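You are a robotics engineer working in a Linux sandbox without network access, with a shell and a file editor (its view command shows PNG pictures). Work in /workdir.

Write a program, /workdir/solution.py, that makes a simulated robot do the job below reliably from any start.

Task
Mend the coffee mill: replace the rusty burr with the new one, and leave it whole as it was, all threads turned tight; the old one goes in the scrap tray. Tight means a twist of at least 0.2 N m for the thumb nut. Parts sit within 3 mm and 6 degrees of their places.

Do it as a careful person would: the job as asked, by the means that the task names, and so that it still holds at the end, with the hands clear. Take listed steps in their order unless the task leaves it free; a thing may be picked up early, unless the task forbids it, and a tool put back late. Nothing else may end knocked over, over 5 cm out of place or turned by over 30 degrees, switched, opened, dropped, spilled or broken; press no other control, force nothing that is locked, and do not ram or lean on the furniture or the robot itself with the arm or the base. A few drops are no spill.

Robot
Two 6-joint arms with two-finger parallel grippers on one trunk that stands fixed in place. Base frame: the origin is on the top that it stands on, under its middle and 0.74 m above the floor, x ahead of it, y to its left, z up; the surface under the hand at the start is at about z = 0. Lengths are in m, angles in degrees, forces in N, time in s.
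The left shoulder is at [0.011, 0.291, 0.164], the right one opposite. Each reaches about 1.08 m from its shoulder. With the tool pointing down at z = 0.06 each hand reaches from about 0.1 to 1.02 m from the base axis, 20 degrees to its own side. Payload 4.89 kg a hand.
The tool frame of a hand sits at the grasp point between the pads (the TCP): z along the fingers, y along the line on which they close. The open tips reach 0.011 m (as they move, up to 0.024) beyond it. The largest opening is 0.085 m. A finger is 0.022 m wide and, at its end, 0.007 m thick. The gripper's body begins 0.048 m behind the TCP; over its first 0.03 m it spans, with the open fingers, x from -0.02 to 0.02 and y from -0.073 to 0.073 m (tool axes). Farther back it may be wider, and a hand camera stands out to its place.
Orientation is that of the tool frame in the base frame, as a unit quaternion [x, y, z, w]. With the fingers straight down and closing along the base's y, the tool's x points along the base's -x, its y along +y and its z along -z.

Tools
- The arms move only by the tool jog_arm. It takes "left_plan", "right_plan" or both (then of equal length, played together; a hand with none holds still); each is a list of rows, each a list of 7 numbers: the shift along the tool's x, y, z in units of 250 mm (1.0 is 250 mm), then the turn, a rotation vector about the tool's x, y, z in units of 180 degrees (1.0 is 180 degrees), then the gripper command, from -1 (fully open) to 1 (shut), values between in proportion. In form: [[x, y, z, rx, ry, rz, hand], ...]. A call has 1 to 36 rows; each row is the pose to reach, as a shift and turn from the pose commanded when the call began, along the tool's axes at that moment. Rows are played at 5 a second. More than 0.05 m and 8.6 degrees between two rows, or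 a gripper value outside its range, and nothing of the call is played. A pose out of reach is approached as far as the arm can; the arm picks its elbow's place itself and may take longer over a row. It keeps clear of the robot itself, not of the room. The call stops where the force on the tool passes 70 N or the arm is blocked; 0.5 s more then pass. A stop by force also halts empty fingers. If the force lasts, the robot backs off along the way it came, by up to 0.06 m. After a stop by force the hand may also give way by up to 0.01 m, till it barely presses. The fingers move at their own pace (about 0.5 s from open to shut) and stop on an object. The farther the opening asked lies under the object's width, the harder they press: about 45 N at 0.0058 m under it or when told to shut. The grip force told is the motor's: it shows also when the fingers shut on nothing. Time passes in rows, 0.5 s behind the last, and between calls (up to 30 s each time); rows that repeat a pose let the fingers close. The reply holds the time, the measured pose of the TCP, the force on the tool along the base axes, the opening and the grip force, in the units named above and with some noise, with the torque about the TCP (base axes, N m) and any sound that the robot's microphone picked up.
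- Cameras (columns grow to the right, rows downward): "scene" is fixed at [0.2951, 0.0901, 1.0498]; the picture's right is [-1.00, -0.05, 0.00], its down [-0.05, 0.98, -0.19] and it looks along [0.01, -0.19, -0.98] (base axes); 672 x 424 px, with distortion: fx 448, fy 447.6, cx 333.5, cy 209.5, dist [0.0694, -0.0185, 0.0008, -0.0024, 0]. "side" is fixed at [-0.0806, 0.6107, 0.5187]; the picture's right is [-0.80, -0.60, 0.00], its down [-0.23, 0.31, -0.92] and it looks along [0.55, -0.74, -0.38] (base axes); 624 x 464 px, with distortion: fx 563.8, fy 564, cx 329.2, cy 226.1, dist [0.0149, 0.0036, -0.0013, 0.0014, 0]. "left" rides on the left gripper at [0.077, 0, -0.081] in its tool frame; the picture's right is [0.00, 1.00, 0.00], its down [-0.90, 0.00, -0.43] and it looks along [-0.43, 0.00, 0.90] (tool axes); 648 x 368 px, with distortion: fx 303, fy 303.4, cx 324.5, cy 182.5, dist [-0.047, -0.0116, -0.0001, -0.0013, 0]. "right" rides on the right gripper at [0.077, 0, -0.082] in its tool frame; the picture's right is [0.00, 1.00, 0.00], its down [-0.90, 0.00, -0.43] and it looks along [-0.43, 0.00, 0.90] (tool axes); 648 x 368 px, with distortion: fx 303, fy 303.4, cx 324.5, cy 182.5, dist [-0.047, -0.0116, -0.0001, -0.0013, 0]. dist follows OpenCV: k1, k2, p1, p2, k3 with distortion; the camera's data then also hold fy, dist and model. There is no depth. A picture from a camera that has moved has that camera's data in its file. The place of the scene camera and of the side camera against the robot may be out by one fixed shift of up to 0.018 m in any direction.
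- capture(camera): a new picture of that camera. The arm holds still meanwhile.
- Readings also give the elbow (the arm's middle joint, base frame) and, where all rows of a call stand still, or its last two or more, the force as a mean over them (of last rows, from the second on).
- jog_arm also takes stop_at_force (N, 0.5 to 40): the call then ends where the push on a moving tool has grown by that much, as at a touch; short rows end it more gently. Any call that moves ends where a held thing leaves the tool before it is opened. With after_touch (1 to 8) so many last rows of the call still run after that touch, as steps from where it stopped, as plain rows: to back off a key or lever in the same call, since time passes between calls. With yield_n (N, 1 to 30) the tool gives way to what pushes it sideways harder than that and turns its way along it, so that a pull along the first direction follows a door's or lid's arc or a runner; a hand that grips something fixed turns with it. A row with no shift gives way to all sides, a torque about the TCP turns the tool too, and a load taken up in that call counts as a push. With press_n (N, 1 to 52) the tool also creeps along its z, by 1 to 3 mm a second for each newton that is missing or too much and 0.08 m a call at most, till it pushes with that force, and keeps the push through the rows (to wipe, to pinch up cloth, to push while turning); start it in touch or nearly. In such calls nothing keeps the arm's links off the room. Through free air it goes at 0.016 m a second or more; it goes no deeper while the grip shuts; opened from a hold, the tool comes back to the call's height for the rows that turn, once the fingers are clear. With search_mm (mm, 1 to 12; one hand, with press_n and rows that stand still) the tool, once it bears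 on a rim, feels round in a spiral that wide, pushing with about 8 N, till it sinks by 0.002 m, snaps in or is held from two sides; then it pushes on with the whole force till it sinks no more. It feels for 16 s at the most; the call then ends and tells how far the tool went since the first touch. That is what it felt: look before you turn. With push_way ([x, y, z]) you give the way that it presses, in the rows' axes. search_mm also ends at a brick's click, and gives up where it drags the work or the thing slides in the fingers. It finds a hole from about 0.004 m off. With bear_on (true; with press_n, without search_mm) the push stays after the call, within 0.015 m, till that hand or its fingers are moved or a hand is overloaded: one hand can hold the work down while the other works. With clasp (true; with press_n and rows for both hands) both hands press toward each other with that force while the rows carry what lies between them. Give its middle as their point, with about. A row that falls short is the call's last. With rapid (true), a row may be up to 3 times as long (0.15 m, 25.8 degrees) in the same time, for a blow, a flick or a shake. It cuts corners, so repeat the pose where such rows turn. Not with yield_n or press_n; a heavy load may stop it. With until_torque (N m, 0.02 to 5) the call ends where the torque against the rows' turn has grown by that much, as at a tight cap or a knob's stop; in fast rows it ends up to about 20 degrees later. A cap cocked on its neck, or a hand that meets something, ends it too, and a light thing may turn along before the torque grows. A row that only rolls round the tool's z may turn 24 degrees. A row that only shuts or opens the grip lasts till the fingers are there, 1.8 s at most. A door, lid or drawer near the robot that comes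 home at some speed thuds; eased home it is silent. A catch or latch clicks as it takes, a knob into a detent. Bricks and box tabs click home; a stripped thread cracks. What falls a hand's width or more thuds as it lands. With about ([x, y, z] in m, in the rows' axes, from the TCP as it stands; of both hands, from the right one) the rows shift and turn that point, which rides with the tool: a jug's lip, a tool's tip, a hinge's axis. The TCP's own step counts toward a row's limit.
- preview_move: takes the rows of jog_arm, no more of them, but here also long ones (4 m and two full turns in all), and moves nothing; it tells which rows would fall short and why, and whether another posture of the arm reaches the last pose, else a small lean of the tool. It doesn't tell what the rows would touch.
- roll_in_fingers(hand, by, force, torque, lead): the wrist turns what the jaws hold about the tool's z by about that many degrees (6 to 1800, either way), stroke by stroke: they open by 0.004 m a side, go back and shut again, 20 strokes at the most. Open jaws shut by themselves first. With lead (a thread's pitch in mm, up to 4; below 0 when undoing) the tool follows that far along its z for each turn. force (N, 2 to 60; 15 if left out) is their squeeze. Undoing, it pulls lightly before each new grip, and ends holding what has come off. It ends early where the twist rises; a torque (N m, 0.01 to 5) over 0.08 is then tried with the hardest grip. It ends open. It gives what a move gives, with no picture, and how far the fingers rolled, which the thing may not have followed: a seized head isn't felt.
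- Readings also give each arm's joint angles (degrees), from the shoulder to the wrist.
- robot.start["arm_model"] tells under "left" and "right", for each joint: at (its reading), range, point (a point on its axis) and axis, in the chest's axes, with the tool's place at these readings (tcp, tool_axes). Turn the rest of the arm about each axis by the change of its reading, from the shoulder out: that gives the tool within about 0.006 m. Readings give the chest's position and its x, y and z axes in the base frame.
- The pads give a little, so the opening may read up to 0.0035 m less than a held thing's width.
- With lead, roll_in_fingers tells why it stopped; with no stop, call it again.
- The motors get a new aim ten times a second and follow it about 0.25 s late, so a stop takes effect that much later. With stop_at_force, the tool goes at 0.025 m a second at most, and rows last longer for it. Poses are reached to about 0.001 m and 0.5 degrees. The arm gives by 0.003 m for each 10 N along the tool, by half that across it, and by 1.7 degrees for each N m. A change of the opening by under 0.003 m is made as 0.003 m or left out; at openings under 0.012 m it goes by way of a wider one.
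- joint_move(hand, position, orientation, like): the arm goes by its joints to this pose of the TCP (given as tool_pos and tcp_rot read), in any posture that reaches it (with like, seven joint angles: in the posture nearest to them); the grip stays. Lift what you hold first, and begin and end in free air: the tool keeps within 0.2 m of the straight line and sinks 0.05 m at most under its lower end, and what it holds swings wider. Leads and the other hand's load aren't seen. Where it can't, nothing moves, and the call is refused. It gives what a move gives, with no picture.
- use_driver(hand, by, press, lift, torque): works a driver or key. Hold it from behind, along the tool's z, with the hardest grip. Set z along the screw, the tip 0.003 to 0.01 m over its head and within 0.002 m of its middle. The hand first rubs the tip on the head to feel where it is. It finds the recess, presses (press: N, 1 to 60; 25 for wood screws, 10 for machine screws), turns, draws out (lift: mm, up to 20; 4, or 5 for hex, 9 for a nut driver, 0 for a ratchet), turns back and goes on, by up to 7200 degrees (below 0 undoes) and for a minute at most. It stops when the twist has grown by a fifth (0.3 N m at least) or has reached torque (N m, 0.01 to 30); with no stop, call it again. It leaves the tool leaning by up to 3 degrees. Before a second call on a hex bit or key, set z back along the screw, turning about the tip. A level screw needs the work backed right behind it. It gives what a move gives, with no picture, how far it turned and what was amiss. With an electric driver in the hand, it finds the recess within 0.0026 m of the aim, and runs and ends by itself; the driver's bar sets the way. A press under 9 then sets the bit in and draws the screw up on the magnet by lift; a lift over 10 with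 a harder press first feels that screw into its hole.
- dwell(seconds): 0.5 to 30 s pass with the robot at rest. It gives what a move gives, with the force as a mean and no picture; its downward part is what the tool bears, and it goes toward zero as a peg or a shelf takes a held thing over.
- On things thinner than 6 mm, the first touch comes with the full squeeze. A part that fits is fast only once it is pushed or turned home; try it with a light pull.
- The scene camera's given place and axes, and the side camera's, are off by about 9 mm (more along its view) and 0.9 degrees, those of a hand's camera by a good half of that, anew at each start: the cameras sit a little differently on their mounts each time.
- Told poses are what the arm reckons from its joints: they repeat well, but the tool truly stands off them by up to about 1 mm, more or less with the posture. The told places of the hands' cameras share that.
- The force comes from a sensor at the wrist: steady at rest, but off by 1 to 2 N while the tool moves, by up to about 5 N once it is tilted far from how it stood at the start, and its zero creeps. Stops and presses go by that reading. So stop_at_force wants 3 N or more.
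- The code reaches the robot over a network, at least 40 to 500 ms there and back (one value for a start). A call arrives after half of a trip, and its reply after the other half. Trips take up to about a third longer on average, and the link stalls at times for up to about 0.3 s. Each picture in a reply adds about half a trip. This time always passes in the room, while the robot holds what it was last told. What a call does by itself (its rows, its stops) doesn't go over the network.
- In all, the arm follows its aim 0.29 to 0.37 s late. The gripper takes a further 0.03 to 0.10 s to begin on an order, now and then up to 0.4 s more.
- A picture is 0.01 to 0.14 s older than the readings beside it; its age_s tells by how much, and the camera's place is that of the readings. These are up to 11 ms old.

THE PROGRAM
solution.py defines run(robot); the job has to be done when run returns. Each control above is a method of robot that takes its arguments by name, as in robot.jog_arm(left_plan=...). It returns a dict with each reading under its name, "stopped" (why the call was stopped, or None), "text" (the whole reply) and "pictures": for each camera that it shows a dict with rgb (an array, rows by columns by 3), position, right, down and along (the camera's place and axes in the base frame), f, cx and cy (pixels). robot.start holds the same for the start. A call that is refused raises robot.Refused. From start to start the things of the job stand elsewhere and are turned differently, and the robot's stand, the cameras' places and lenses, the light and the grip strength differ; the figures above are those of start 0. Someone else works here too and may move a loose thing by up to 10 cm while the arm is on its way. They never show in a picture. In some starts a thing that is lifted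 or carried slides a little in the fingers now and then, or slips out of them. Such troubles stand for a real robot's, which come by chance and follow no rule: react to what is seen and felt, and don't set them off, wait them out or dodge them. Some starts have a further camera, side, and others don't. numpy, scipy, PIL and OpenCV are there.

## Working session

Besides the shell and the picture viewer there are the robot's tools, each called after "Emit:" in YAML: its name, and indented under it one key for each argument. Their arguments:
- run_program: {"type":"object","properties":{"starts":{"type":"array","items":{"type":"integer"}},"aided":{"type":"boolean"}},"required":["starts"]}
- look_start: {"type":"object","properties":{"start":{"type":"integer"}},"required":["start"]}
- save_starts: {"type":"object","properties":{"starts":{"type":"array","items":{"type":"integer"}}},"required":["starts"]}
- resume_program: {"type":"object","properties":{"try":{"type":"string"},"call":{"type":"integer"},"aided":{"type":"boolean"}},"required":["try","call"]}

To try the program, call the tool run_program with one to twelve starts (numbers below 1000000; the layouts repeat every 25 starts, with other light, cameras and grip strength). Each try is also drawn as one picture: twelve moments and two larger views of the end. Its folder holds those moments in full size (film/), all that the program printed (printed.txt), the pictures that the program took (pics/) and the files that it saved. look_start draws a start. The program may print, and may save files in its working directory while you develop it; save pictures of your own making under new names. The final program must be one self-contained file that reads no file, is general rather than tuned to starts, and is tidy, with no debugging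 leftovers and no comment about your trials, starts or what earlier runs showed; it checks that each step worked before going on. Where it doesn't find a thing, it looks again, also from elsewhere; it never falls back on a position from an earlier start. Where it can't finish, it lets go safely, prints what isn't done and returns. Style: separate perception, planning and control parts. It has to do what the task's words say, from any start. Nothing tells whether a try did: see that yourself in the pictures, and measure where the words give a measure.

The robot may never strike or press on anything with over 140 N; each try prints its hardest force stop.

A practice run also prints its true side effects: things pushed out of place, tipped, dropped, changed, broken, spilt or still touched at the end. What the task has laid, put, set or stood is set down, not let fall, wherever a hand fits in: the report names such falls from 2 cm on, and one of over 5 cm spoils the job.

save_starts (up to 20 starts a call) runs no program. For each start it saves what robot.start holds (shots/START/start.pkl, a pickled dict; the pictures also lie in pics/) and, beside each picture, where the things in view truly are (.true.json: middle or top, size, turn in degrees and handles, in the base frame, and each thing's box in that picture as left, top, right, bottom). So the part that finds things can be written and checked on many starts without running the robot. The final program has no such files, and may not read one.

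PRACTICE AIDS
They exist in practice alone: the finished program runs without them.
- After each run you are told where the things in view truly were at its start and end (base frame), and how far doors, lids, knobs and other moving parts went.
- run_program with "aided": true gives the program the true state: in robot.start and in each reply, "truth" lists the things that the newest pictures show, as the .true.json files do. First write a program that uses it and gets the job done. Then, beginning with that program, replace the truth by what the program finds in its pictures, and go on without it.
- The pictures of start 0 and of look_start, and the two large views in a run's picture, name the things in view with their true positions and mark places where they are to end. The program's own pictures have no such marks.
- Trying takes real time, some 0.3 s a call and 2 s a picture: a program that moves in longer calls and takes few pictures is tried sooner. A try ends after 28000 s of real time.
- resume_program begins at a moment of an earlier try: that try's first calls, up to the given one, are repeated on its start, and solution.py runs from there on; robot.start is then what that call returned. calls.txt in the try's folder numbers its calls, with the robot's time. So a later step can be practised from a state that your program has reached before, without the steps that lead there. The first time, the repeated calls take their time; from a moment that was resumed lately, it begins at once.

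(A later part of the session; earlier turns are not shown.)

```bash
cd /workdir && cat dev/build.sh dev/rec.py dev/drop.py dev/ev.py dev/tr.sh; ls runs | tail -30
```

```text
#!/bin/bash
cd /workdir
( for f in src/a_geometry.py src/b_perception.py src/c_planning.py src/d_control.py; do python3 -c "import sys;print(open('$f').read().strip('\n')+'\n\n')"; done; cat "$@" ) > solution.py
python3 -m py_compile solution.py && wc -l solution.py


import pickle as _pickle, time as _time
_T = []
def _trace(*a): _T.append(' '.join(map(str, a)))
_print = print
class _Recorder:
    def __init__(self, robot):
        self._robot, self.start, self.Refused = robot, robot.start, robot.Refused
        self.log = [('start', {}, robot.start)]
    def __getattr__(self, name):
        def call(**kw):
            import sys
            f = sys._getframe(1); chain = []
            while f: chain.append(f.f_code.co_name); f = f.f_back
            chain = [c for c in chain[::-1] if c not in ('attempt', 'jog', 'follow', 'picture', 'look', 'run', '<module>', '_run_code', '_run_module_as_main', 'wrapped')]
            r = getattr(self._robot, name)(**kw)
            self.log.append((name, kw, dict(r, chain=chain)))
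            if name == 'jog_arm':
                h = 'left' if 'left_plan' in kw else 'right'
                ex = [l[:110] for l in r['text'].split('\n') if not l.startswith(('left_', 'right_', 'chest', 'time', 'left joints', 'right joints', 'head pan'))]
                _trace(len(self.log)-1, '/'.join(chain), 't', r['time'], h[0], r[h+'_tool_pos'], 'F', r[h+'_wrist_force'], 'Tz', r[h+'_ft_torque'][2], 'w', r[h+'_gripper_width'], 'g', r[h+'_grasp_force'], 'q6', r[h+'_joint angles'][-1], *ex)
            else: _trace(len(self.log)-1, '/'.join(chain), name)
            return r
        return call
def _wrap(cls, name, after):
    if not hasattr(cls, name): return
    old = getattr(cls, name)
    def wrapped(self, *a, **k):
        t = _time.process_time(); out = old(self, *a, **k); after(self, a, out, _time.process_time()-t); return out
    setattr(cls, name, wrapped)
def _cmp(th, P):
    T = TRUTH(next(r for n, k, r in REC.log[::-1] if r['pictures']))
    s = f'{np.round(P.p, 4).tolist()} y{P.yaw:.1f} t{P.tilt:.1f}'
    if th in T: s += f' ERR {np.round((P.p-T[th].p)*1000, 1).tolist()} y{wrap(P.yaw-T[th].yaw, th.symmetry):.1f} truetilt {T[th].ttilt}'
    return s
def _state(self):
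    r = next(r for n, k, r in REC.log[::-1] if r['pictures'])
    r['world'] = {t.name: (p.p.copy(), p.R.copy()) for t, p in self.world.items()}; r['stack'] = [t.name for t in self.stack]
    return r
def _f(self, a, out, dt):
    th = self.company(a[1])[0]; r = _state(self); v = a[0][-1]
    r['mount'] = (v.mount.p, v.mount.R); r['load'] = {t.name: (p.p, p.R) for t, p in v.load.items()}
    _trace('      find', a[1].name, out, f'u{_U[0]:.2f}', _cmp(th, self.world[th]) if th in self.world else '', f'{dt:.1f}s'); _U[0] = 0
def _fl(self, a, out, dt):
    v = a[0]; (th, P), = v.load.items(); r = _state(self); r['mount'] = (v.mount.p, v.mount.R); r['load'] = {th.name: (P.p, P.R)}
    if out:
        Q = v.tool @ out; d = P.inverse() @ Q
        _trace('      load', th.name, f'u{_U[0]:.2f} slip', np.round(v.tool.R.T @ (Q.p-P.p)*1000, 1).tolist(), np.round(v.tool.R.T @ P.R @ rotation_vector(d.R), 1).tolist(), _cmp(th, Q))
    else: _trace('      load', th.name, f'u{_U[0]:.2f} NONE', _cmp(th, P))
    _U[0] = 0
_U = [0]
_run = run
def run(robot):
    global print, fit_edges
    rec = _Recorder(robot)
    globals()['REC'] = rec
    def print(*a): _print(f'[{len(rec.log)-1}]', *a); _trace('>>>>>', *a)
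    _fe = fit_edges
    def fit_edges(*a, **k):
        f = _fe(*a, **k); _U[0] = max(_U[0], f.support()); return f
    _wrap(Observer, 'find', _f); _wrap(Observer, 'find_load', _fl)
    _wrap(Observer, 'find_crank_on_shaft', lambda s, a, out, dt: (_state(s), _trace('      crank', out, f'u{_U[0]:.2f}', _cmp(CRANK, s.world[CRANK]), f'{dt:.1f}s'), _U.__setitem__(0, 0)))
    _wrap(Observer, 'find_fallen', lambda s, a, out, dt: (_state(s), _trace('      fallen', a[1].name, out, f'u{_U[0]:.2f}', _cmp(a[1], s.world[a[1]]) if a[1] in s.world else '', f'{dt:.1f}s'), _U.__setitem__(0, 0)))
    _wrap(Observer, 'find_on_shaft', lambda s, a, out, dt: (_state(s), _trace('      onshaft', a[1].name, out, f'u{_U[0]:.2f}', f'{dt:.1f}s'), _U.__setitem__(0, 0)))
    try: _run(rec)
    finally:
        open('trace.txt', 'w').write('\n'.join(_T)+'\n')
        log = []
        for n, kw, r in rec.log:
            r = dict(r); r['pictures'] = {c: dict(p, rgb=cv2.imencode('.png', p['rgb'])[1].tobytes()) for c, p in r['pictures'].items()}
            log.append((n, kw, r))
        for i in range(0, len(log), 40): _pickle.dump(log[i:i+40], open(f'log{i//40:02d}.pkl', 'wb'))
def TRUTH(r):
    names = {'coffee mill box': BOX, 'new burr': NEW_BURR, 'rusty burr': OLD_BURR, 'mill hopper': HOPPER, 'hopper cover': COVER, 'mill crank': CRANK, 'thumb nut': NUT, 'scrap tray': TRAY, 'leaflet': LEAFLET}
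    W = {}
    for t in r.get('truth', []):
        th = names.get(t['name'])
        if th is None: continue
        if 'centre' not in t: W.setdefault(th, standing(*t['top'][:2], t['yaw'])).ttilt = 0; continue
        P = standing(*t['centre'][:2], t['yaw'] + (90 if th is LEAFLET else 0), t['centre'][2] - t['size'][2]/2)
        if th is CRANK: P = P @ Pose((-0.042, 0, 0))
        P.ttilt = t['tilt']; W[th] = P
    return W

_DROPS = {}
def _plan_drops(robot):
    seed = int(abs(robot.start['left_tool_pos'][0]*1e4) + abs(robot.start['right_tool_pos'][1]*1e4) + robot.start['pictures']['left']['f']*10)
    rng = np.random.default_rng(seed); globals()['_RNG'] = rng
    for th in rng.choice(DROP_THINGS, DROP_COUNT, replace=False): _DROPS[th] = int(rng.integers(1, 3)) if th not in (NEW_BURR, OLD_BURR) else 1
_co = Worker.carry_over
def _carry_over(self, places, merits, lift=0.06):
    hand = self.hand; th = hand.load
    _DROPS[th] = _DROPS.get(th, 0) - 1
    if _DROPS[th] != 0: return _co(self, places, merits, lift)
    hovers = [place.raised(lift) @ hand.hold.inverse() for place in places]
    i, path = self.planner.choose(hand, hovers, merits, hand.opening)
    k = int(_RNG.integers(1, max(2, len(path) - 1)))
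    hand.follow(path[:k], rest=0)
    hand.follow(line(hand.pose, hand.pose @ Pose(R=turn(*_RNG.uniform(-9, 9, 2)))), rest=0)
    hand.load = None; hand.set_opening(min(hand.grip.opening + 0.02, 0.085)); hand.stand_still(); hand.load = th
    print('HARNESS drop', th.name, np.round(hand.pose.p, 3))
    hand.set_opening(0.0)
    hand.load = None; hand.dropped = th; raise Setback('harness')
Worker.carry_over = _carry_over
_run0 = run
def run(robot): _plan_drops(robot); _run0(robot)
DROP_THINGS, DROP_COUNT = [NUT, CRANK, COVER, HOPPER, OLD_BURR, NEW_BURR], 3
exec(open('/workdir/dev/base.py').read())
def rawload(d): return sum([pickle.load(open(f,'rb')) for f in sorted(glob.glob(f'/workdir/runs/{d}/log*.pkl'))],[])
def events(d):
    log=rawload(d); last={}; held=None; out=[]
    for i,(n,kw,r) in enumerate(log):
        if 'left_tool_pos' in r: tool=toolpose(r); w=r['left_gripper_width']; g=r['left_grasp_force']
        ch='/'.join(c for c in r.get('chain',[])[-3:])
        extra=[l[:140] for l in r.get('text','').split('\n') if any(k in l for k in ('sound','thud','left the','leaves','heard','crack','blocked'))]
        if extra and i: out.append(f'  {i} {ch} TEXT {extra} w{w}')
        for t in r.get('truth',[]):
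            if 'centre' not in t: continue
            c=np.array(t['centre']); nm=t['name']; loc=tool.inverse().apply(c); inh=g>20 and w>0.002 and np.linalg.norm(loc)<0.075
            cur=(c,t['tilt'],t['yaw'],loc,inh,i,tool)
            if nm in last:
                c0,t0,y0,l0,h0,i0,tl0=last[nm]; mv=np.linalg.norm(c-c0); dl=loc-l0
                if h0 and inh and (mv>0.0025 or abs(t['tilt']-t0)>=3) and (np.linalg.norm(dl)>0.0022 or abs(t['tilt']-t0)>=3):
                    out.append(f'  {i} {ch} SLIDE {nm} {np.round(dl*1e3,0).tolist()} tilt {t0}->{t["tilt"]} w{w}')
                elif h0 and not inh and mv>0.004: out.append(f'  {i} {ch} DROP {nm} from {c0.tolist()} to {c.tolist()} tilt {t["tilt"]} tool {np.round(tool.p,3).tolist()}')
                elif not h0 and (mv>0.006 or abs(t['tilt']-t0)>8): out.append(f'  {i0}..{i} {ch} MOVED {nm} {c0.tolist()} by {np.round((c-c0)*1e3).tolist()} yaw {wrap(t["yaw"]-y0):.0f} tilt {t["tilt"]}')
            last[nm]=cur
    return out
if __name__=='__main__':
    for d in sorted(os.listdir('/workdir/runs')):
        if any(d==a or (a.isdigit() and d.startswith(a)) for a in sys.argv[1:]):
            e=events(d)
            if e: print(d); print('\n'.join(e))
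#!/bin/bash
# tr.sh run from to
awk -v a=$2 -v b=$3 '/^[0-9]/{n=$1} n>=a && n<=b' /workdir/runs/$1/trace.txt | grep -v " capture$" | grep -v "${4:-xxxx}" | sed -E 's/^([0-9]+) ([a-z_]+\/)*([a-z_]+\/[a-z_]+) t [0-9.]+/\1 \3/; s/stopped in row/STOP/; s/\(left hand\): the force on the tool changed.*//; s/ q6 [-0-9.]+//; s/the left tool went since the first touch/went/; s/ [0-9.]+s$//; s/      /  /' | cut -c1-170
012_start17
012_start3
012_start4
012_start5
012_start6
012_start7
012_start8
013_start0
013_start5
014_start0
014_start3
014_start5
015_start11
015_start13
015_start18
015_start19
015_start20
015_start21
015_start22
015_start23
015_start24
015_start4
015_start7
015_start8
016_start25
016_start26
016_start27
016_start31
016_start34
016_start35
```

```bash
cd /workdir && cat dev/base.py dev/fc.py dev/mkfallen.py dev/p3.py dev/sub.py
```

```text
import pickle, json, glob, time, sys, os
_names=[n for n in ('a_geometry','b_perception','c_planning','d_control','e_job') if os.path.exists(f'/workdir/src/{n}.py')]
for _n in _names: exec(compile(open(f'/workdir/src/{_n}.py').read(),f'/workdir/src/{_n}.py','exec'))
if 'run' not in globals():
    def run(r): pass
exec(open('/workdir/dev/rec.py').read())
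np.set_printoptions(linewidth=200,suppress=True,precision=4)
def load(d):
    log=sum([pickle.load(open(f,'rb')) for f in sorted(glob.glob(f'/workdir/runs/{d}/log*.pkl'))],[])
    for n,kw,r in log:
        for c,p in r['pictures'].items(): p['rgb']=cv2.imdecode(np.frombuffer(p['rgb'],np.uint8),1)
    return log
def toolpose(r,side='left'): return Pose(r[side+'_tool_pos'],Rotation.from_quat(r[side+'_tcp_rot']).as_matrix())
def views_of(log,side='left'):
    st=log[0][2]; told=toolpose(st,side).inverse()@camera_pose(st['pictures'][side]); out=[]; W={}
    for i,(n,kw,r) in enumerate(log):
        if side+'_gripper_width' in r: op=float(np.clip(r[side+'_gripper_width'],0,0.085))
        W={**W,**TRUTH(r)}
        if side in r['pictures']:
            p=r['pictures'][side]; v=View(p,camera_pose(p)@told.inverse(),told,op); v.truth=W; v.now=TRUTH(r); v.call=i; out.append(v)
    return out
def overlay(v,poses,scene={},s=3,crop=True,pad=15,fingers=False,size=None):
    im=v.picture['rgb']; P=[];C=[]
    for t in poses:
        o=Outline(v,t,{**scene,**poses})
        if len(o.points):
            px,n=o.trace(poses[t]); e,_,sure=o.match(poses[t],1.5); P.append(px); C.append(sure*(np.linalg.norm(e-px,axis=1)<1.3))
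    if fingers:
        for so in v.fingers.solids:
            px=v.project(v.tool.apply(so.outline(v.mount.p)[0])); P.append(px); C.append(np.zeros(len(px)))
    P=np.vstack(P) if P else np.zeros((0,2)); C=np.concatenate(C) if C else []
    lo=np.array([0,0]); hi=np.array(im.shape[1::-1])
    if crop and len(P): lo=np.maximum(P.min(0)-pad,0).astype(int); hi=np.minimum(P.max(0)+pad,hi).astype(int)
    if size: s=size/max(hi-lo)
    im=cv2.resize(im[lo[1]:hi[1],lo[0]:hi[0]],None,fx=s,fy=s,interpolation=cv2.INTER_CUBIC)
    for p,c in zip(P,C): cv2.circle(im,tuple(np.round(((p-lo+0.5)*s-0.5)*16).astype(int).tolist()),18,(0,255,0) if c>0.5 else (255,0,255),-1,cv2.LINE_AA,4)
    return im[::-1,::-1].copy()
def sheet(ims,c=3,f='/tmp/m.png',labels=None):
    w=max(i.shape[1] for i in ims);h=max(i.shape[0] for i in ims); W=np.zeros((h*((len(ims)+c-1)//c),w*c,3),np.uint8)
    for k,i in enumerate(ims):
        W[k//c*h:k//c*h+i.shape[0],k%c*w:k%c*w+i.shape[1]]=i
        if labels: cv2.putText(W,str(labels[k]),(k%c*w+3,k//c*h+14),0,0.5,(0,255,255),1,cv2.LINE_AA)
    cv2.imwrite(f,W[...,::-1])
def regress(samples,reach=3):
    """samples: (view, poses, scene). Prints radius/height corrections per ring."""
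    from collections import defaultdict
    G=defaultdict(list)
    for v,poses,scene in samples:
        for t in poses:
            o=Outline(v,t,{**scene,**poses})
            if not len(o.points): continue
            px,n=o.trace(poses[t]); e,_,sure=o.match(poses[t],reach); r=((e-px)*n).sum(1)
            for p,tg,q,nn,rr,su in zip(o.points,o.tangents,px,n,r,sure):
                if su<0.9: continue
                c=np.array([KNOB_X,0,0]) if t is CRANK and p[0]>0.06 and p[2]>0.0051 else np.zeros(3)
                d=(p-c)*[1,1,0]
                if abs(tg[2])<1e-6:
                    rad=np.cross(tg,UP); rad*=np.sign(rad@d); key=(t.name,'ring',round(float(p[2]),4),round(float(rad@d),4),bool(c.any()))
                else: rad=unit(d); key=(t.name,'side',round(float(p[2])/0.006)*0.006,round(float(np.linalg.norm(d)),3),bool(c.any()))
                J=[((v.project(poses[t].apply(p+1e-3*a))-q)*nn).sum() for a in (rad,UP,np.array([1.,0,0])*c.any())]
                G[key].append(J+[rr])
    for k in sorted(G):
        A=np.array(G[k])
        if len(A)<25: continue
        w=np.ones(len(A))
        for _ in range(10):
            x=np.linalg.solve(A[:,:3].T*w@A[:,:3]+0.3*np.eye(3),A[:,:3].T@(w*A[:,3])); r=A[:,3]-A[:,:3]@x; w=1/(1+(r/0.6)**2)
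        print(k,len(A),'dr,dz,dx mm',np.round(x,2),'mad px %.2f'%np.median(np.abs(r)))
def fileview(f,opening=0.085,start=15):
    p=json.load(open(f[:-4]+'.json')); p['rgb']=cv2.imread(f)[...,::-1].copy(); side='left' if 'left' in f else 'right'
    st=pickle.load(open(f'/workdir/shots/{start}/start.pkl','rb')); told=toolpose(st,side).inverse()@camera_pose(st['pictures'][side])
    return View(p,camera_pose(p)@told.inverse(),told,opening)
def start_truth(s): return TRUTH({'truth':sum([json.load(open(x))['things'] for x in glob.glob(f'/workdir/shots/{s}/pics/*.true.json')],[])})
BYNAME={t.name:t for t in (BOX,NEW_BURR,OLD_BURR,HOPPER,COVER,CRANK,NUT,TRAY,LEAFLET)}
def views_full(log):
    """Views with the run's calibrated mount, world, stack and load."""
    vs=views_of(log); mounts=[r['mount'] for n,k,r in log if 'mount' in r]; M=Pose(*mounts[-1]); W={};S=[]
    for v in vs:
        r=log[v.call][2]; v.mount=M
        if 'world' in r: W={BYNAME[n]:Pose(*p) for n,p in r['world'].items() if n in BYNAME}; S=[BYNAME[n] for n in r['stack']]
        v.world=W; v.stack=S; v.load={BYNAME[n]:Pose(*p) for n,p in r.get('load',{}).items()}; v.chain='/'.join(r.get('chain',[]))
    return {v.call:v for v in vs}
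exec(open('/workdir/dev/base.py').read())
def case(f):
    c=pickle.load(open(f,'rb')); o=Observer(); o.world.update({BYNAME[n]:Pose(*p) for n,p in c['world'].items()}); o.stack[:]=[BYNAME[n] for n in c['stack']]
    return o,[View(p,Pose(*t),Pose(*m),0.085) for p,t,m in c['views']],BYNAME[c['name']],c['truth']
def mid(th): return (th.corners.max(0)+th.corners.min(0))/2
def main(pats,verbose):
    global fit_fallen
    ff=fit_fallen; ims=[];lab=[]
    for f in sorted(glob.glob('/tmp/fc/*.pkl')):
        if not any(p in f for p in pats): continue
        o,vs,th,tr=case(f); c=np.array(tr['centre']); L=[]
        def fit_fallen(*a):
            r=ff(*a); P=r.poses[th]; L.append(f'({r.support():.2f} {r.confirmed():.2f} d{np.linalg.norm(P.apply(mid(th))-c)*1e3:.0f})'); return r
        seen=sum(bool(v.sees(c[None],o.around(vs,[th,TRAY]))[0]) for v in vs); t=time.time(); r=o.find_fallen(vs,th); P=o.world.get(th)
        e=np.round((P.apply(mid(th))-c)*1e3) if r else None
        ok=(np.linalg.norm(e)<5 and abs(P.tilt-tr['tilt'])<13) if r else seen<2
        if verbose or not ok: print('ok ' if ok else 'BAD',f[8:-4],th.name,'seen',seen,'t',tr['tilt'],'->',(e.tolist(),round(P.tilt)) if r else None,*L,f'{time.time()-t:.0f}s',flush=True)
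        if r and (verbose>1 or not ok):
            for v in vs: ims.append(overlay(v,{th:P},{BOX:o.world[BOX]},size=200,pad=20)); lab.append(f[8:-4])
    if ims: sheet(ims,9,labels=lab)
if __name__=='__main__': main(sys.argv[2:] or [''],int(sys.argv[1]))
exec(open('/workdir/dev/base.py').read())
import re
os.makedirs('/tmp/fc',exist_ok=True)
for d in sorted(os.listdir('runs')):
    if not any(d.startswith(a) for a in sys.argv[1:]): continue
    cases=[];n=0
    for l in open(f'runs/{d}/trace.txt'):
        if l[0].isdigit(): n=int(l.split()[0])
        m=re.match(r'\s+fallen (.*?) (True|False)',l)
        if m: cases.append((n,m[1]))
    if d=='012_start4': cases=[(116,'new burr')]
    if not cases: continue
    log=load(d); V=views_full(log)
    if len(cases)>8: cases=cases[:6]+cases[-1:]
    for n,name in cases:
        ks=[k for k in sorted(V) if k<=n][-3:]; v=V[ks[-1]]; th=BYNAME[name]; W=dict(V[ks[-2]].world); T=v.truth
        if gap(W[BOX],T[BOX])>0.01:
            for t in [BOX]+v.stack: W[t]=standing(*T[BOX].p[:2],T[BOX].yaw,t.seat*(t is not BOX))
        tn={'crank':'mill crank','hopper':'mill hopper','cover':'hopper cover'}.get(name,name)
        tr=[t for _,_,r in log[:n+1] for t in r.get('truth',[]) if t['name']==tn][-1]
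        pickle.dump(dict(name=name,truth=tr,stack=[t.name for t in v.stack],world={t.name:(p.p,p.R) for t,p in W.items()},
          views=[(V[k].picture,(V[k].tool.p,V[k].tool.R),(v.mount.p,v.mount.R)) for k in ks]),open(f'/tmp/fc/{d[:3]}_{d[9:]}_{n}.pkl','wb'))
exec(open('/workdir/dev/base.py').read())
def firstviews(d):
    log=pickle.load(open(f'/workdir/runs/{d}/log00.pkl','rb'))
    for n,kw,r in log:
        for c,p in r['pictures'].items(): p['rgb']=cv2.imdecode(np.frombuffer(p['rgb'],np.uint8),1)
    return views_full(log)
for d in sorted(os.listdir('runs')):
    if not any(d.startswith(a) for a in sys.argv[1:]): continue
    V=firstviews(d); ks=sorted(V)[1:7]; W=V[sorted(V)[7]].world; sc={t:W[t] for t in (BOX,COVER,HOPPER,CRANK)}; vs=[V[k] for k in ks]
    T=start_truth(int(d.split('start')[1])%25)[LEAFLET]
    c=TableMap(vs,sc,0.005).candidates(PATTERNS[LEAFLET],range(-60,61,2)); f=search(vs,{LEAFLET:Pose()},sc)
    print(d,[(round(s,2),round(gap(p,T)*1000)) for s,p in c[:2]],f and (round(f.support(),2),np.round((T.inverse()@f.poses[LEAFLET]).p*1000),round(f.poses[LEAFLET].yaw-T.yaw,1)))
def sub(f,*pairs):
    f='/workdir/src/'+{'a':'a_geometry','b':'b_perception','c':'c_planning','d':'d_control','e':'e_job'}[f]+'.py' if len(f)==1 else f
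    s=open(f).read()
    for a,b in pairs:
        assert s.count(a)==1,(a,s.count(a))
        s=s.replace(a,b)
    open(f,'w').write(s)
```

```bash
cd /workdir && python3 dev/p3.py 014 015 2>&1 | cut -c1-150; dev/build.sh src/e_job.py dev/rec.py; df -h /workdir | tail -1; du -sh runs
```

```text
014_start0 [(np.float64(0.77), 16), (np.float64(0.42), 51)] (np.float64(0.8), array([ 2.,  1., -0.]), -0.5)
014_start3 [(np.float64(0.75), 6), (np.float64(0.34), 185)] (np.float64(0.67), array([ 1., -1., -0.]), 0.5)
014_start5 [(np.float64(0.8), 7), (np.float64(0.26), 101)] (np.float64(0.79), array([ 2., -2., -0.]), 0.2)
015_start11 [(np.float64(0.62), 10), (np.float64(0.32), 106)] (np.float64(0.68), array([ 3., -2., -0.]), 0.3)
015_start13 [(np.float64(0.77), 5), (np.float64(0.4), 66)] (np.float64(0.68), array([ 2., -2., -0.]), -0.5)
015_start18 [(np.float64(0.82), 5), (np.float64(0.28), 111)] (np.float64(0.9), array([ 1., -0., -0.]), -0.1)
015_start19 [(np.float64(0.76), 2), (np.float64(0.4), 68)] (np.float64(0.71), array([ 3., -2., -0.]), -0.3)
015_start20 [(np.float64(0.74), 6), (np.float64(0.37), 68)] (np.float64(0.69), array([ 3., -4., -0.]), -0.6)
015_start21 [(np.float64(0.83), 10), (np.float64(0.33), 80)] (np.float64(0.79), array([ 4., -2., -0.]), 0.4)
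015_start22 [(np.float64(0.88), 6), (np.float64(0.33), 80)] (np.float64(0.76), array([ 4.,  0., -0.]), -0.5)
015_start23 [(np.float64(0.85), 5), (np.float64(0.37), 181)] (np.float64(0.76), array([ 4., -2., -0.]), 0.5)
015_start24 [(np.float64(0.76), 6), (np.float64(0.36), 188)] (np.float64(0.67), array([ 1., -3., -0.]), 0.3)
015_start4 [(np.float64(0.78), 12), (np.float64(0.31), 127)] (np.float64(0.7), array([ 2.,  1., -0.]), -0.4)
015_start7 [(np.float64(0.83), 6), (np.float64(0.38), 87)] (np.float64(0.79), array([ 1., -2., -0.]), 0.3)
015_start8 [(np.float64(0.7), 8), (np.float64(0.35), 191)] (np.float64(0.84), array([ 3., -2., -0.]), 0.4)
2074 solution.py
/dev/vda        252G  3.3G   78G   5% /
1.7G	runs
```

Emit:
run_program:
  starts: [7,24,101,102,106,109,110,112,114,115,116,117]
  aided: true

```text
start 7: the program ran to its end; ended at 592 s after 255 calls; force stops 0; side effects: none; picture: runs/017_start7/film.png
truly, at the start (base frame, m): coffee mill box middle [0.363, -0.077, 0.096], turned -92.0 degrees; new burr middle [0.233, -0.155, 0.014], turned 2.0 degrees; mill hopper middle [0.363, -0.077, 0.116], turned -92.0 degrees; hopper cover middle [0.363, -0.077, 0.152], turned -92.0 degrees; mill crank middle [0.362, -0.119, 0.186], turned -92.0 degrees; thumb nut middle [0.363, -0.077, 0.193], turned -92.0 degrees; scrap tray top [0.31, 0.28, 0.004], turned -90.0 degrees; leaflet middle [0.588, -0.08, 0.133], turned -94.0 degrees
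truly, at the end (base frame, m): coffee mill box middle [0.362, -0.078, 0.096], turned -92.0 degrees; new burr middle [0.362, -0.078, 0.104], turned 15.0 degrees; mill hopper middle [0.362, -0.077, 0.116], turned -113.0 degrees; hopper cover middle [0.362, -0.078, 0.152], turned -92.0 degrees; mill crank middle [0.361, -0.119, 0.186], turned -93.0 degrees; thumb nut middle [0.362, -0.078, 0.193], turned 8.0 degrees; rusty burr middle [0.308, 0.281, 0.018], turned 45.0 degrees; scrap tray top [0.31, 0.28, 0.004], turned -90.0 degrees; scrap tray middle [0.31, 0.28, 0.011], turned -90.0 degrees
[39] Trying again: the thumb nut slipped from the fingers.
[74] Trying again: the cover slipped from the fingers.
[149] Trying again: the hopper slipped from the fingers.
[251] Trying again: the arm was stopped on its way.
[253] The mill is mended.

start 24: the program ran to its end; ended at 595 s after 250 calls; force stops 0; side effects: none; picture: runs/017_start24/film.png
truly, at the start (base frame, m): coffee mill box middle [0.274, -0.146, 0.096], turned -114.0 degrees; new burr middle [0.2, -0.285, 0.014], turned 127.0 degrees; mill hopper middle [0.274, -0.146, 0.116], turned -114.0 degrees; hopper cover middle [0.274, -0.146, 0.152], turned -114.0 degrees; mill crank middle [0.257, -0.184, 0.186], turned -114.0 degrees; thumb nut middle [0.274, -0.146, 0.193], turned -114.0 degrees; scrap tray top [0.21, 0.23, 0.004], turned -90.0 degrees; leaflet middle [0.52, -0.152, 0.133], turned -80.0 degrees
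truly, at the end (base frame, m): coffee mill box middle [0.272, -0.147, 0.096], turned -114.0 degrees; new burr middle [0.271, -0.147, 0.104], turned 120.0 degrees; mill hopper middle [0.271, -0.147, 0.116], turned -119.0 degrees; hopper cover middle [0.271, -0.146, 0.151], turned -114.0 degrees; mill crank middle [0.254, -0.184, 0.186], turned -116.0 degrees; thumb nut middle [0.272, -0.147, 0.193], turned 111.0 degrees; rusty burr middle [0.209, 0.23, 0.018], turned -24.0 degrees; scrap tray top [0.21, 0.23, 0.004], turned -90.0 degrees; scrap tray middle [0.21, 0.23, 0.011], turned -90.0 degrees
[97] Trying again: the rusty burr slipped from the fingers.
[175] Trying again: the crank slipped from the fingers.
[246] Trying again: the arm was stopped on its way.
[248] The mill is mended.

start 101: the program ran to its end; ended at 537 s after 215 calls; force stops 0; side effects: none; picture: runs/017_start101/film.png
truly, at the start (base frame, m): coffee mill box middle [0.386, -0.182, 0.096], turned -52.0 degrees; new burr middle [0.336, -0.321, 0.014], turned 129.0 degrees; mill hopper middle [0.386, -0.182, 0.116], turned -52.0 degrees; hopper cover middle [0.386, -0.182, 0.152], turned -52.0 degrees; mill crank middle [0.412, -0.215, 0.186], turned -52.0 degrees; thumb nut middle [0.386, -0.182, 0.193], turned -52.0 degrees; scrap tray top [0.36, 0.13, 0.004], turned -90.0 degrees; leaflet middle [0.686, -0.253, 0.133], turned -84.0 degrees; scrap tray middle [0.36, 0.13, 0.011], turned -90.0 degrees
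truly, at the end (base frame, m): coffee mill box middle [0.386, -0.182, 0.096], turned -52.0 degrees; new burr middle [0.386, -0.182, 0.104], turned 137.0 degrees; mill hopper middle [0.387, -0.182, 0.116], turned -53.0 degrees; hopper cover middle [0.386, -0.182, 0.151], turned -52.0 degrees; mill crank middle [0.412, -0.214, 0.186], turned -51.0 degrees; thumb nut middle [0.386, -0.182, 0.193], turned -17.0 degrees; rusty burr middle [0.36, 0.13, 0.018], turned 135.0 degrees; scrap tray top [0.36, 0.13, 0.004], turned -90.0 degrees; scrap tray middle [0.36, 0.13, 0.011], turned -90.0 degrees
[213] The mill is mended.

start 102: the program ran to its end; ended at 452 s after 214 calls; force stops 0; side effects: none; picture: runs/017_start102/film.png
truly, at the start (base frame, m): coffee mill box middle [0.316, -0.086, 0.096], turned -110.0 degrees; new burr middle [0.214, -0.231, 0.014], turned 68.0 degrees; mill hopper middle [0.316, -0.086, 0.116], turned -110.0 degrees; hopper cover middle [0.316, -0.086, 0.152], turned -110.0 degrees; mill crank middle [0.301, -0.125, 0.186], turned -110.0 degrees; thumb nut middle [0.316, -0.086, 0.193], turned -110.0 degrees; scrap tray top [0.21, 0.23, 0.004], turned -90.0 degrees; leaflet middle [0.538, -0.214, 0.133], turned -83.0 degrees
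truly, at the end (base frame, m): coffee mill box middle [0.316, -0.086, 0.096], turned -110.0 degrees; new burr middle [0.316, -0.085, 0.104], turned 62.0 degrees; mill hopper middle [0.315, -0.085, 0.116], turned -109.0 degrees; hopper cover middle [0.316, -0.086, 0.152], turned -110.0 degrees; mill crank middle [0.303, -0.125, 0.186], turned -109.0 degrees; thumb nut middle [0.316, -0.086, 0.193], turned 120.0 degrees; rusty burr middle [0.21, 0.231, 0.018], turned -165.0 degrees; scrap tray top [0.21, 0.23, 0.004], turned -90.0 degrees; scrap tray middle [0.21, 0.23, 0.011], turned -90.0 degrees
[210] Trying again: the arm was stopped on its way.
[212] The mill is mended.

start 106: the program ran to its end; ended at 570 s after 248 calls; force stops 0; side effects: none; picture: runs/017_start106/film.png
truly, at the start (base frame, m): coffee mill box middle [0.29, -0.137, 0.096], turned -119.0 degrees; new burr middle [0.192, -0.359, 0.014], turned 125.0 degrees; mill hopper middle [0.29, -0.137, 0.116], turned -119.0 degrees; hopper cover middle [0.29, -0.137, 0.152], turned -119.0 degrees; mill crank middle [0.27, -0.174, 0.186], turned -119.0 degrees; thumb nut middle [0.29, -0.137, 0.193], turned -119.0 degrees; scrap tray top [0.26, 0.18, 0.004], turned -90.0 degrees; leaflet middle [0.526, -0.069, 0.133], turned -81.0 degrees
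truly, at the end (base frame, m): coffee mill box middle [0.289, -0.135, 0.096], turned -120.0 degrees; new burr middle [0.289, -0.135, 0.104], turned 111.0 degrees; mill hopper middle [0.288, -0.135, 0.116], turned -116.0 degrees; hopper cover middle [0.289, -0.135, 0.151], turned -120.0 degrees; mill crank middle [0.268, -0.172, 0.186], turned -119.0 degrees; thumb nut middle [0.289, -0.135, 0.193], turned 111.0 degrees; rusty burr middle [0.26, 0.179, 0.018], turned 150.0 degrees; scrap tray top [0.26, 0.18, 0.004], turned -90.0 degrees; scrap tray middle [0.26, 0.18, 0.011], turned -90.0 degrees
[202] Trying again: the crank has moved.
[246] The mill is mended.

start 109: the program ran to its end; ended at 435 s after 208 calls; force stops 0; side effects: none; picture: runs/017_start109/film.png
truly, at the start (base frame, m): coffee mill box middle [0.388, -0.038, 0.096], turned -98.0 degrees; new burr middle [0.273, -0.163, 0.014], turned 156.0 degrees; mill hopper middle [0.388, -0.038, 0.116], turned -98.0 degrees; hopper cover middle [0.388, -0.038, 0.152], turned -98.0 degrees; mill crank middle [0.383, -0.08, 0.186], turned -98.0 degrees; thumb nut middle [0.388, -0.038, 0.193], turned -98.0 degrees; scrap tray top [0.31, 0.23, 0.004], turned -90.0 degrees; leaflet middle [0.632, -0.115, 0.133], turned -99.0 degrees; scrap tray middle [0.31, 0.23, 0.011], turned -90.0 degrees
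truly, at the end (base frame, m): coffee mill box middle [0.388, -0.042, 0.096], turned -100.0 degrees; new burr middle [0.388, -0.042, 0.104], turned 146.0 degrees; mill hopper middle [0.388, -0.042, 0.116], turned -104.0 degrees; hopper cover middle [0.388, -0.042, 0.151], turned -105.0 degrees; mill crank middle [0.381, -0.082, 0.186], turned -101.0 degrees; thumb nut middle [0.388, -0.042, 0.193], turned 120.0 degrees; rusty burr middle [0.31, 0.23, 0.018], turned -104.0 degrees; scrap tray top [0.31, 0.23, 0.004], turned -90.0 degrees; scrap tray middle [0.31, 0.23, 0.011], turned -90.0 degrees
[206] The mill is mended.

start 110: the program ran to its end; ended at 505 s after 237 calls; force stops 0; side effects: none; picture: runs/017_start110/film.png
truly, at the start (base frame, m): coffee mill box middle [0.184, -0.124, 0.096], turned -53.0 degrees; new burr middle [0.264, 0.097, 0.014], turned 113.0 degrees; mill hopper middle [0.184, -0.124, 0.116], turned -53.0 degrees; hopper cover middle [0.184, -0.124, 0.152], turned -53.0 degrees; mill crank middle [0.209, -0.157, 0.186], turned -53.0 degrees; thumb nut middle [0.184, -0.124, 0.193], turned -53.0 degrees; scrap tray top [0.36, 0.38, 0.004], turned -90.0 degrees; leaflet middle [0.545, 0.06, 0.133], turned -97.0 degrees
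truly, at the end (base frame, m): coffee mill box middle [0.183, -0.123, 0.096], turned -54.0 degrees; new burr middle [0.184, -0.124, 0.104], turned 98.0 degrees; mill hopper middle [0.183, -0.124, 0.116], turned -51.0 degrees; hopper cover middle [0.184, -0.123, 0.151], turned 27.0 degrees; mill crank middle [0.209, -0.156, 0.186], turned -52.0 degrees; thumb nut middle [0.183, -0.123, 0.193], turned -31.0 degrees; rusty burr middle [0.36, 0.379, 0.018], turned 15.0 degrees; scrap tray top [0.36, 0.38, 0.004], turned -90.0 degrees; scrap tray middle [0.36, 0.38, 0.011], turned -90.0 degrees
[147] Trying again: the cover slipped from the fingers.
[235] The mill is mended.

start 112: the program ran to its end; ended at 529 s after 267 calls; force stops 0; side effects: none; picture: runs/017_start112/film.png
truly, at the start (base frame, m): coffee mill box middle [0.436, -0.131, 0.096], turned -42.0 degrees; new burr middle [0.254, -0.343, 0.014], turned -52.0 degrees; mill hopper middle [0.436, -0.131, 0.116], turned -42.0 degrees; hopper cover middle [0.436, -0.131, 0.152], turned -42.0 degrees; mill crank middle [0.467, -0.16, 0.186], turned -42.0 degrees; thumb nut middle [0.436, -0.131, 0.193], turned -42.0 degrees; scrap tray top [0.36, 0.18, 0.004], turned -90.0 degrees; leaflet middle [0.685, -0.226, 0.133], turned -81.0 degrees; scrap tray middle [0.36, 0.18, 0.011], turned -90.0 degrees
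truly, at the end (base frame, m): coffee mill box middle [0.438, -0.124, 0.096], turned -49.0 degrees; new burr middle [0.439, -0.125, 0.104], turned -56.0 degrees; mill hopper middle [0.438, -0.125, 0.116], turned -51.0 degrees; hopper cover middle [0.439, -0.124, 0.151], turned -50.0 degrees; mill crank middle [0.465, -0.156, 0.186], turned -50.0 degrees; thumb nut middle [0.438, -0.124, 0.193], turned -28.0 degrees; rusty burr middle [0.36, 0.18, 0.018], turned -59.0 degrees; scrap tray top [0.36, 0.18, 0.004], turned -90.0 degrees; scrap tray middle [0.36, 0.18, 0.011], turned -90.0 degrees
[169] Trying again: the thumb nut has moved.
[206] Trying again: the crank has moved.
[265] The mill is mended.

start 114: the program ran to its end; ended at 415 s after 204 calls; force stops 0; side effects: none; picture: runs/017_start114/film.png
truly, at the start (base frame, m): coffee mill box middle [0.264, -0.112, 0.096], turned -100.0 degrees; new burr middle [0.246, -0.295, 0.014], turned -154.0 degrees; mill hopper middle [0.264, -0.112, 0.116], turned -100.0 degrees; hopper cover middle [0.264, -0.112, 0.152], turned -100.0 degrees; mill crank middle [0.257, -0.153, 0.186], turned -100.0 degrees; thumb nut middle [0.264, -0.112, 0.193], turned -100.0 degrees; leaflet middle [0.561, -0.101, 0.133], turned -78.0 degrees; scrap tray middle [0.31, 0.13, 0.011], turned -90.0 degrees
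truly, at the end (base frame, m): coffee mill box middle [0.264, -0.113, 0.096], turned -100.0 degrees; new burr middle [0.263, -0.113, 0.104], turned -164.0 degrees; mill hopper middle [0.262, -0.113, 0.116], turned -102.0 degrees; hopper cover middle [0.263, -0.113, 0.151], turned -99.0 degrees; mill crank middle [0.255, -0.153, 0.186], turned -102.0 degrees; thumb nut middle [0.264, -0.113, 0.193], turned 152.0 degrees; rusty burr middle [0.311, 0.131, 0.018], turned -90.0 degrees; scrap tray top [0.31, 0.13, 0.004], turned -90.0 degrees; scrap tray middle [0.31, 0.13, 0.011], turned -90.0 degrees
[202] The mill is mended.

start 115: the program ran to its end; ended at 438 s after 218 calls; force stops 0; side effects: none; picture: runs/017_start115/film.png
truly, at the start (base frame, m): coffee mill box middle [0.241, -0.047, 0.096], turned -93.0 degrees; new burr middle [0.344, -0.399, 0.014], turned 130.0 degrees; mill hopper middle [0.241, -0.047, 0.116], turned -93.0 degrees; hopper cover middle [0.241, -0.047, 0.152], turned -93.0 degrees; mill crank middle [0.239, -0.089, 0.186], turned -93.0 degrees; thumb nut middle [0.241, -0.047, 0.193], turned -93.0 degrees; scrap tray top [0.36, 0.23, 0.004], turned -90.0 degrees; leaflet middle [0.694, -0.194, 0.133], turned -85.0 degrees; scrap tray middle [0.36, 0.23, 0.011], turned -90.0 degrees
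truly, at the end (base frame, m): coffee mill box middle [0.241, -0.048, 0.096], turned -92.0 degrees; new burr middle [0.24, -0.048, 0.104], turned 100.0 degrees; mill hopper middle [0.24, -0.049, 0.116], turned -95.0 degrees; hopper cover middle [0.241, -0.048, 0.152], turned -93.0 degrees; mill crank middle [0.24, -0.089, 0.186], turned -91.0 degrees; thumb nut middle [0.241, -0.048, 0.193], turned 133.0 degrees; rusty burr middle [0.361, 0.229, 0.018], turned -90.0 degrees; scrap tray top [0.36, 0.23, 0.004], turned -90.0 degrees; scrap tray middle [0.36, 0.23, 0.011], turned -90.0 degrees
[214] Trying again: the arm was stopped on its way.
[216] The mill is mended.

start 116: the program ran to its end; ended at 485 s after 221 calls; force stops 0; side effects: none; picture: runs/017_start116/film.png
truly, at the start (base frame, m): coffee mill box middle [0.348, -0.181, 0.096], turned -125.0 degrees; new burr middle [0.29, -0.311, 0.014], turned 83.0 degrees; mill hopper middle [0.348, -0.181, 0.116], turned -125.0 degrees; hopper cover middle [0.348, -0.181, 0.152], turned -125.0 degrees; mill crank middle [0.324, -0.215, 0.186], turned -125.0 degrees; thumb nut middle [0.348, -0.181, 0.193], turned -125.0 degrees; scrap tray top [0.31, 0.13, 0.004], turned -90.0 degrees; leaflet middle [0.594, -0.194, 0.133], turned -94.0 degrees
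truly, at the end (base frame, m): coffee mill box middle [0.347, -0.181, 0.096], turned -126.0 degrees; new burr middle [0.347, -0.181, 0.104], turned 92.0 degrees; mill hopper middle [0.347, -0.182, 0.116], turned -124.0 degrees; hopper cover middle [0.347, -0.181, 0.151], turned -121.0 degrees; mill crank middle [0.324, -0.215, 0.186], turned -125.0 degrees; thumb nut middle [0.347, -0.181, 0.193], turned 146.0 degrees; rusty burr middle [0.311, 0.13, 0.018], turned -165.0 degrees; scrap tray top [0.31, 0.13, 0.004], turned -90.0 degrees; scrap tray middle [0.31, 0.13, 0.011], turned -90.0 degrees
[143] Trying again: the cover slipped from the fingers.
[217] Trying again: the arm was stopped on its way.
[219] The mill is mended.

start 117: the program ran to its end; ended at 416 s after 203 calls; force stops 0; side effects: none; picture: runs/017_start117/film.png
truly, at the start (base frame, m): coffee mill box middle [0.252, -0.063, 0.096], turned -151.0 degrees; new burr middle [0.205, -0.402, 0.014], turned -124.0 degrees; mill hopper middle [0.252, -0.063, 0.116], turned -151.0 degrees; hopper cover middle [0.252, -0.063, 0.152], turned -151.0 degrees; mill crank middle [0.216, -0.083, 0.186], turned -151.0 degrees; thumb nut middle [0.252, -0.063, 0.193], turned -151.0 degrees; scrap tray top [0.26, 0.23, 0.004], turned -90.0 degrees; leaflet middle [0.505, -0.174, 0.133], turned -80.0 degrees
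truly, at the end (base frame, m): coffee mill box middle [0.252, -0.063, 0.096], turned -152.0 degrees; new burr middle [0.252, -0.063, 0.104], turned -127.0 degrees; mill hopper middle [0.251, -0.063, 0.116], turned -156.0 degrees; hopper cover middle [0.252, -0.063, 0.151], turned -152.0 degrees; mill crank middle [0.216, -0.083, 0.186], turned -151.0 degrees; thumb nut middle [0.252, -0.063, 0.193], turned 56.0 degrees; rusty burr middle [0.26, 0.231, 0.018], turned -165.0 degrees; scrap tray top [0.26, 0.23, 0.004], turned -90.0 degrees; scrap tray middle [0.26, 0.23, 0.011], turned -90.0 degrees
[201] The mill is mended.
```

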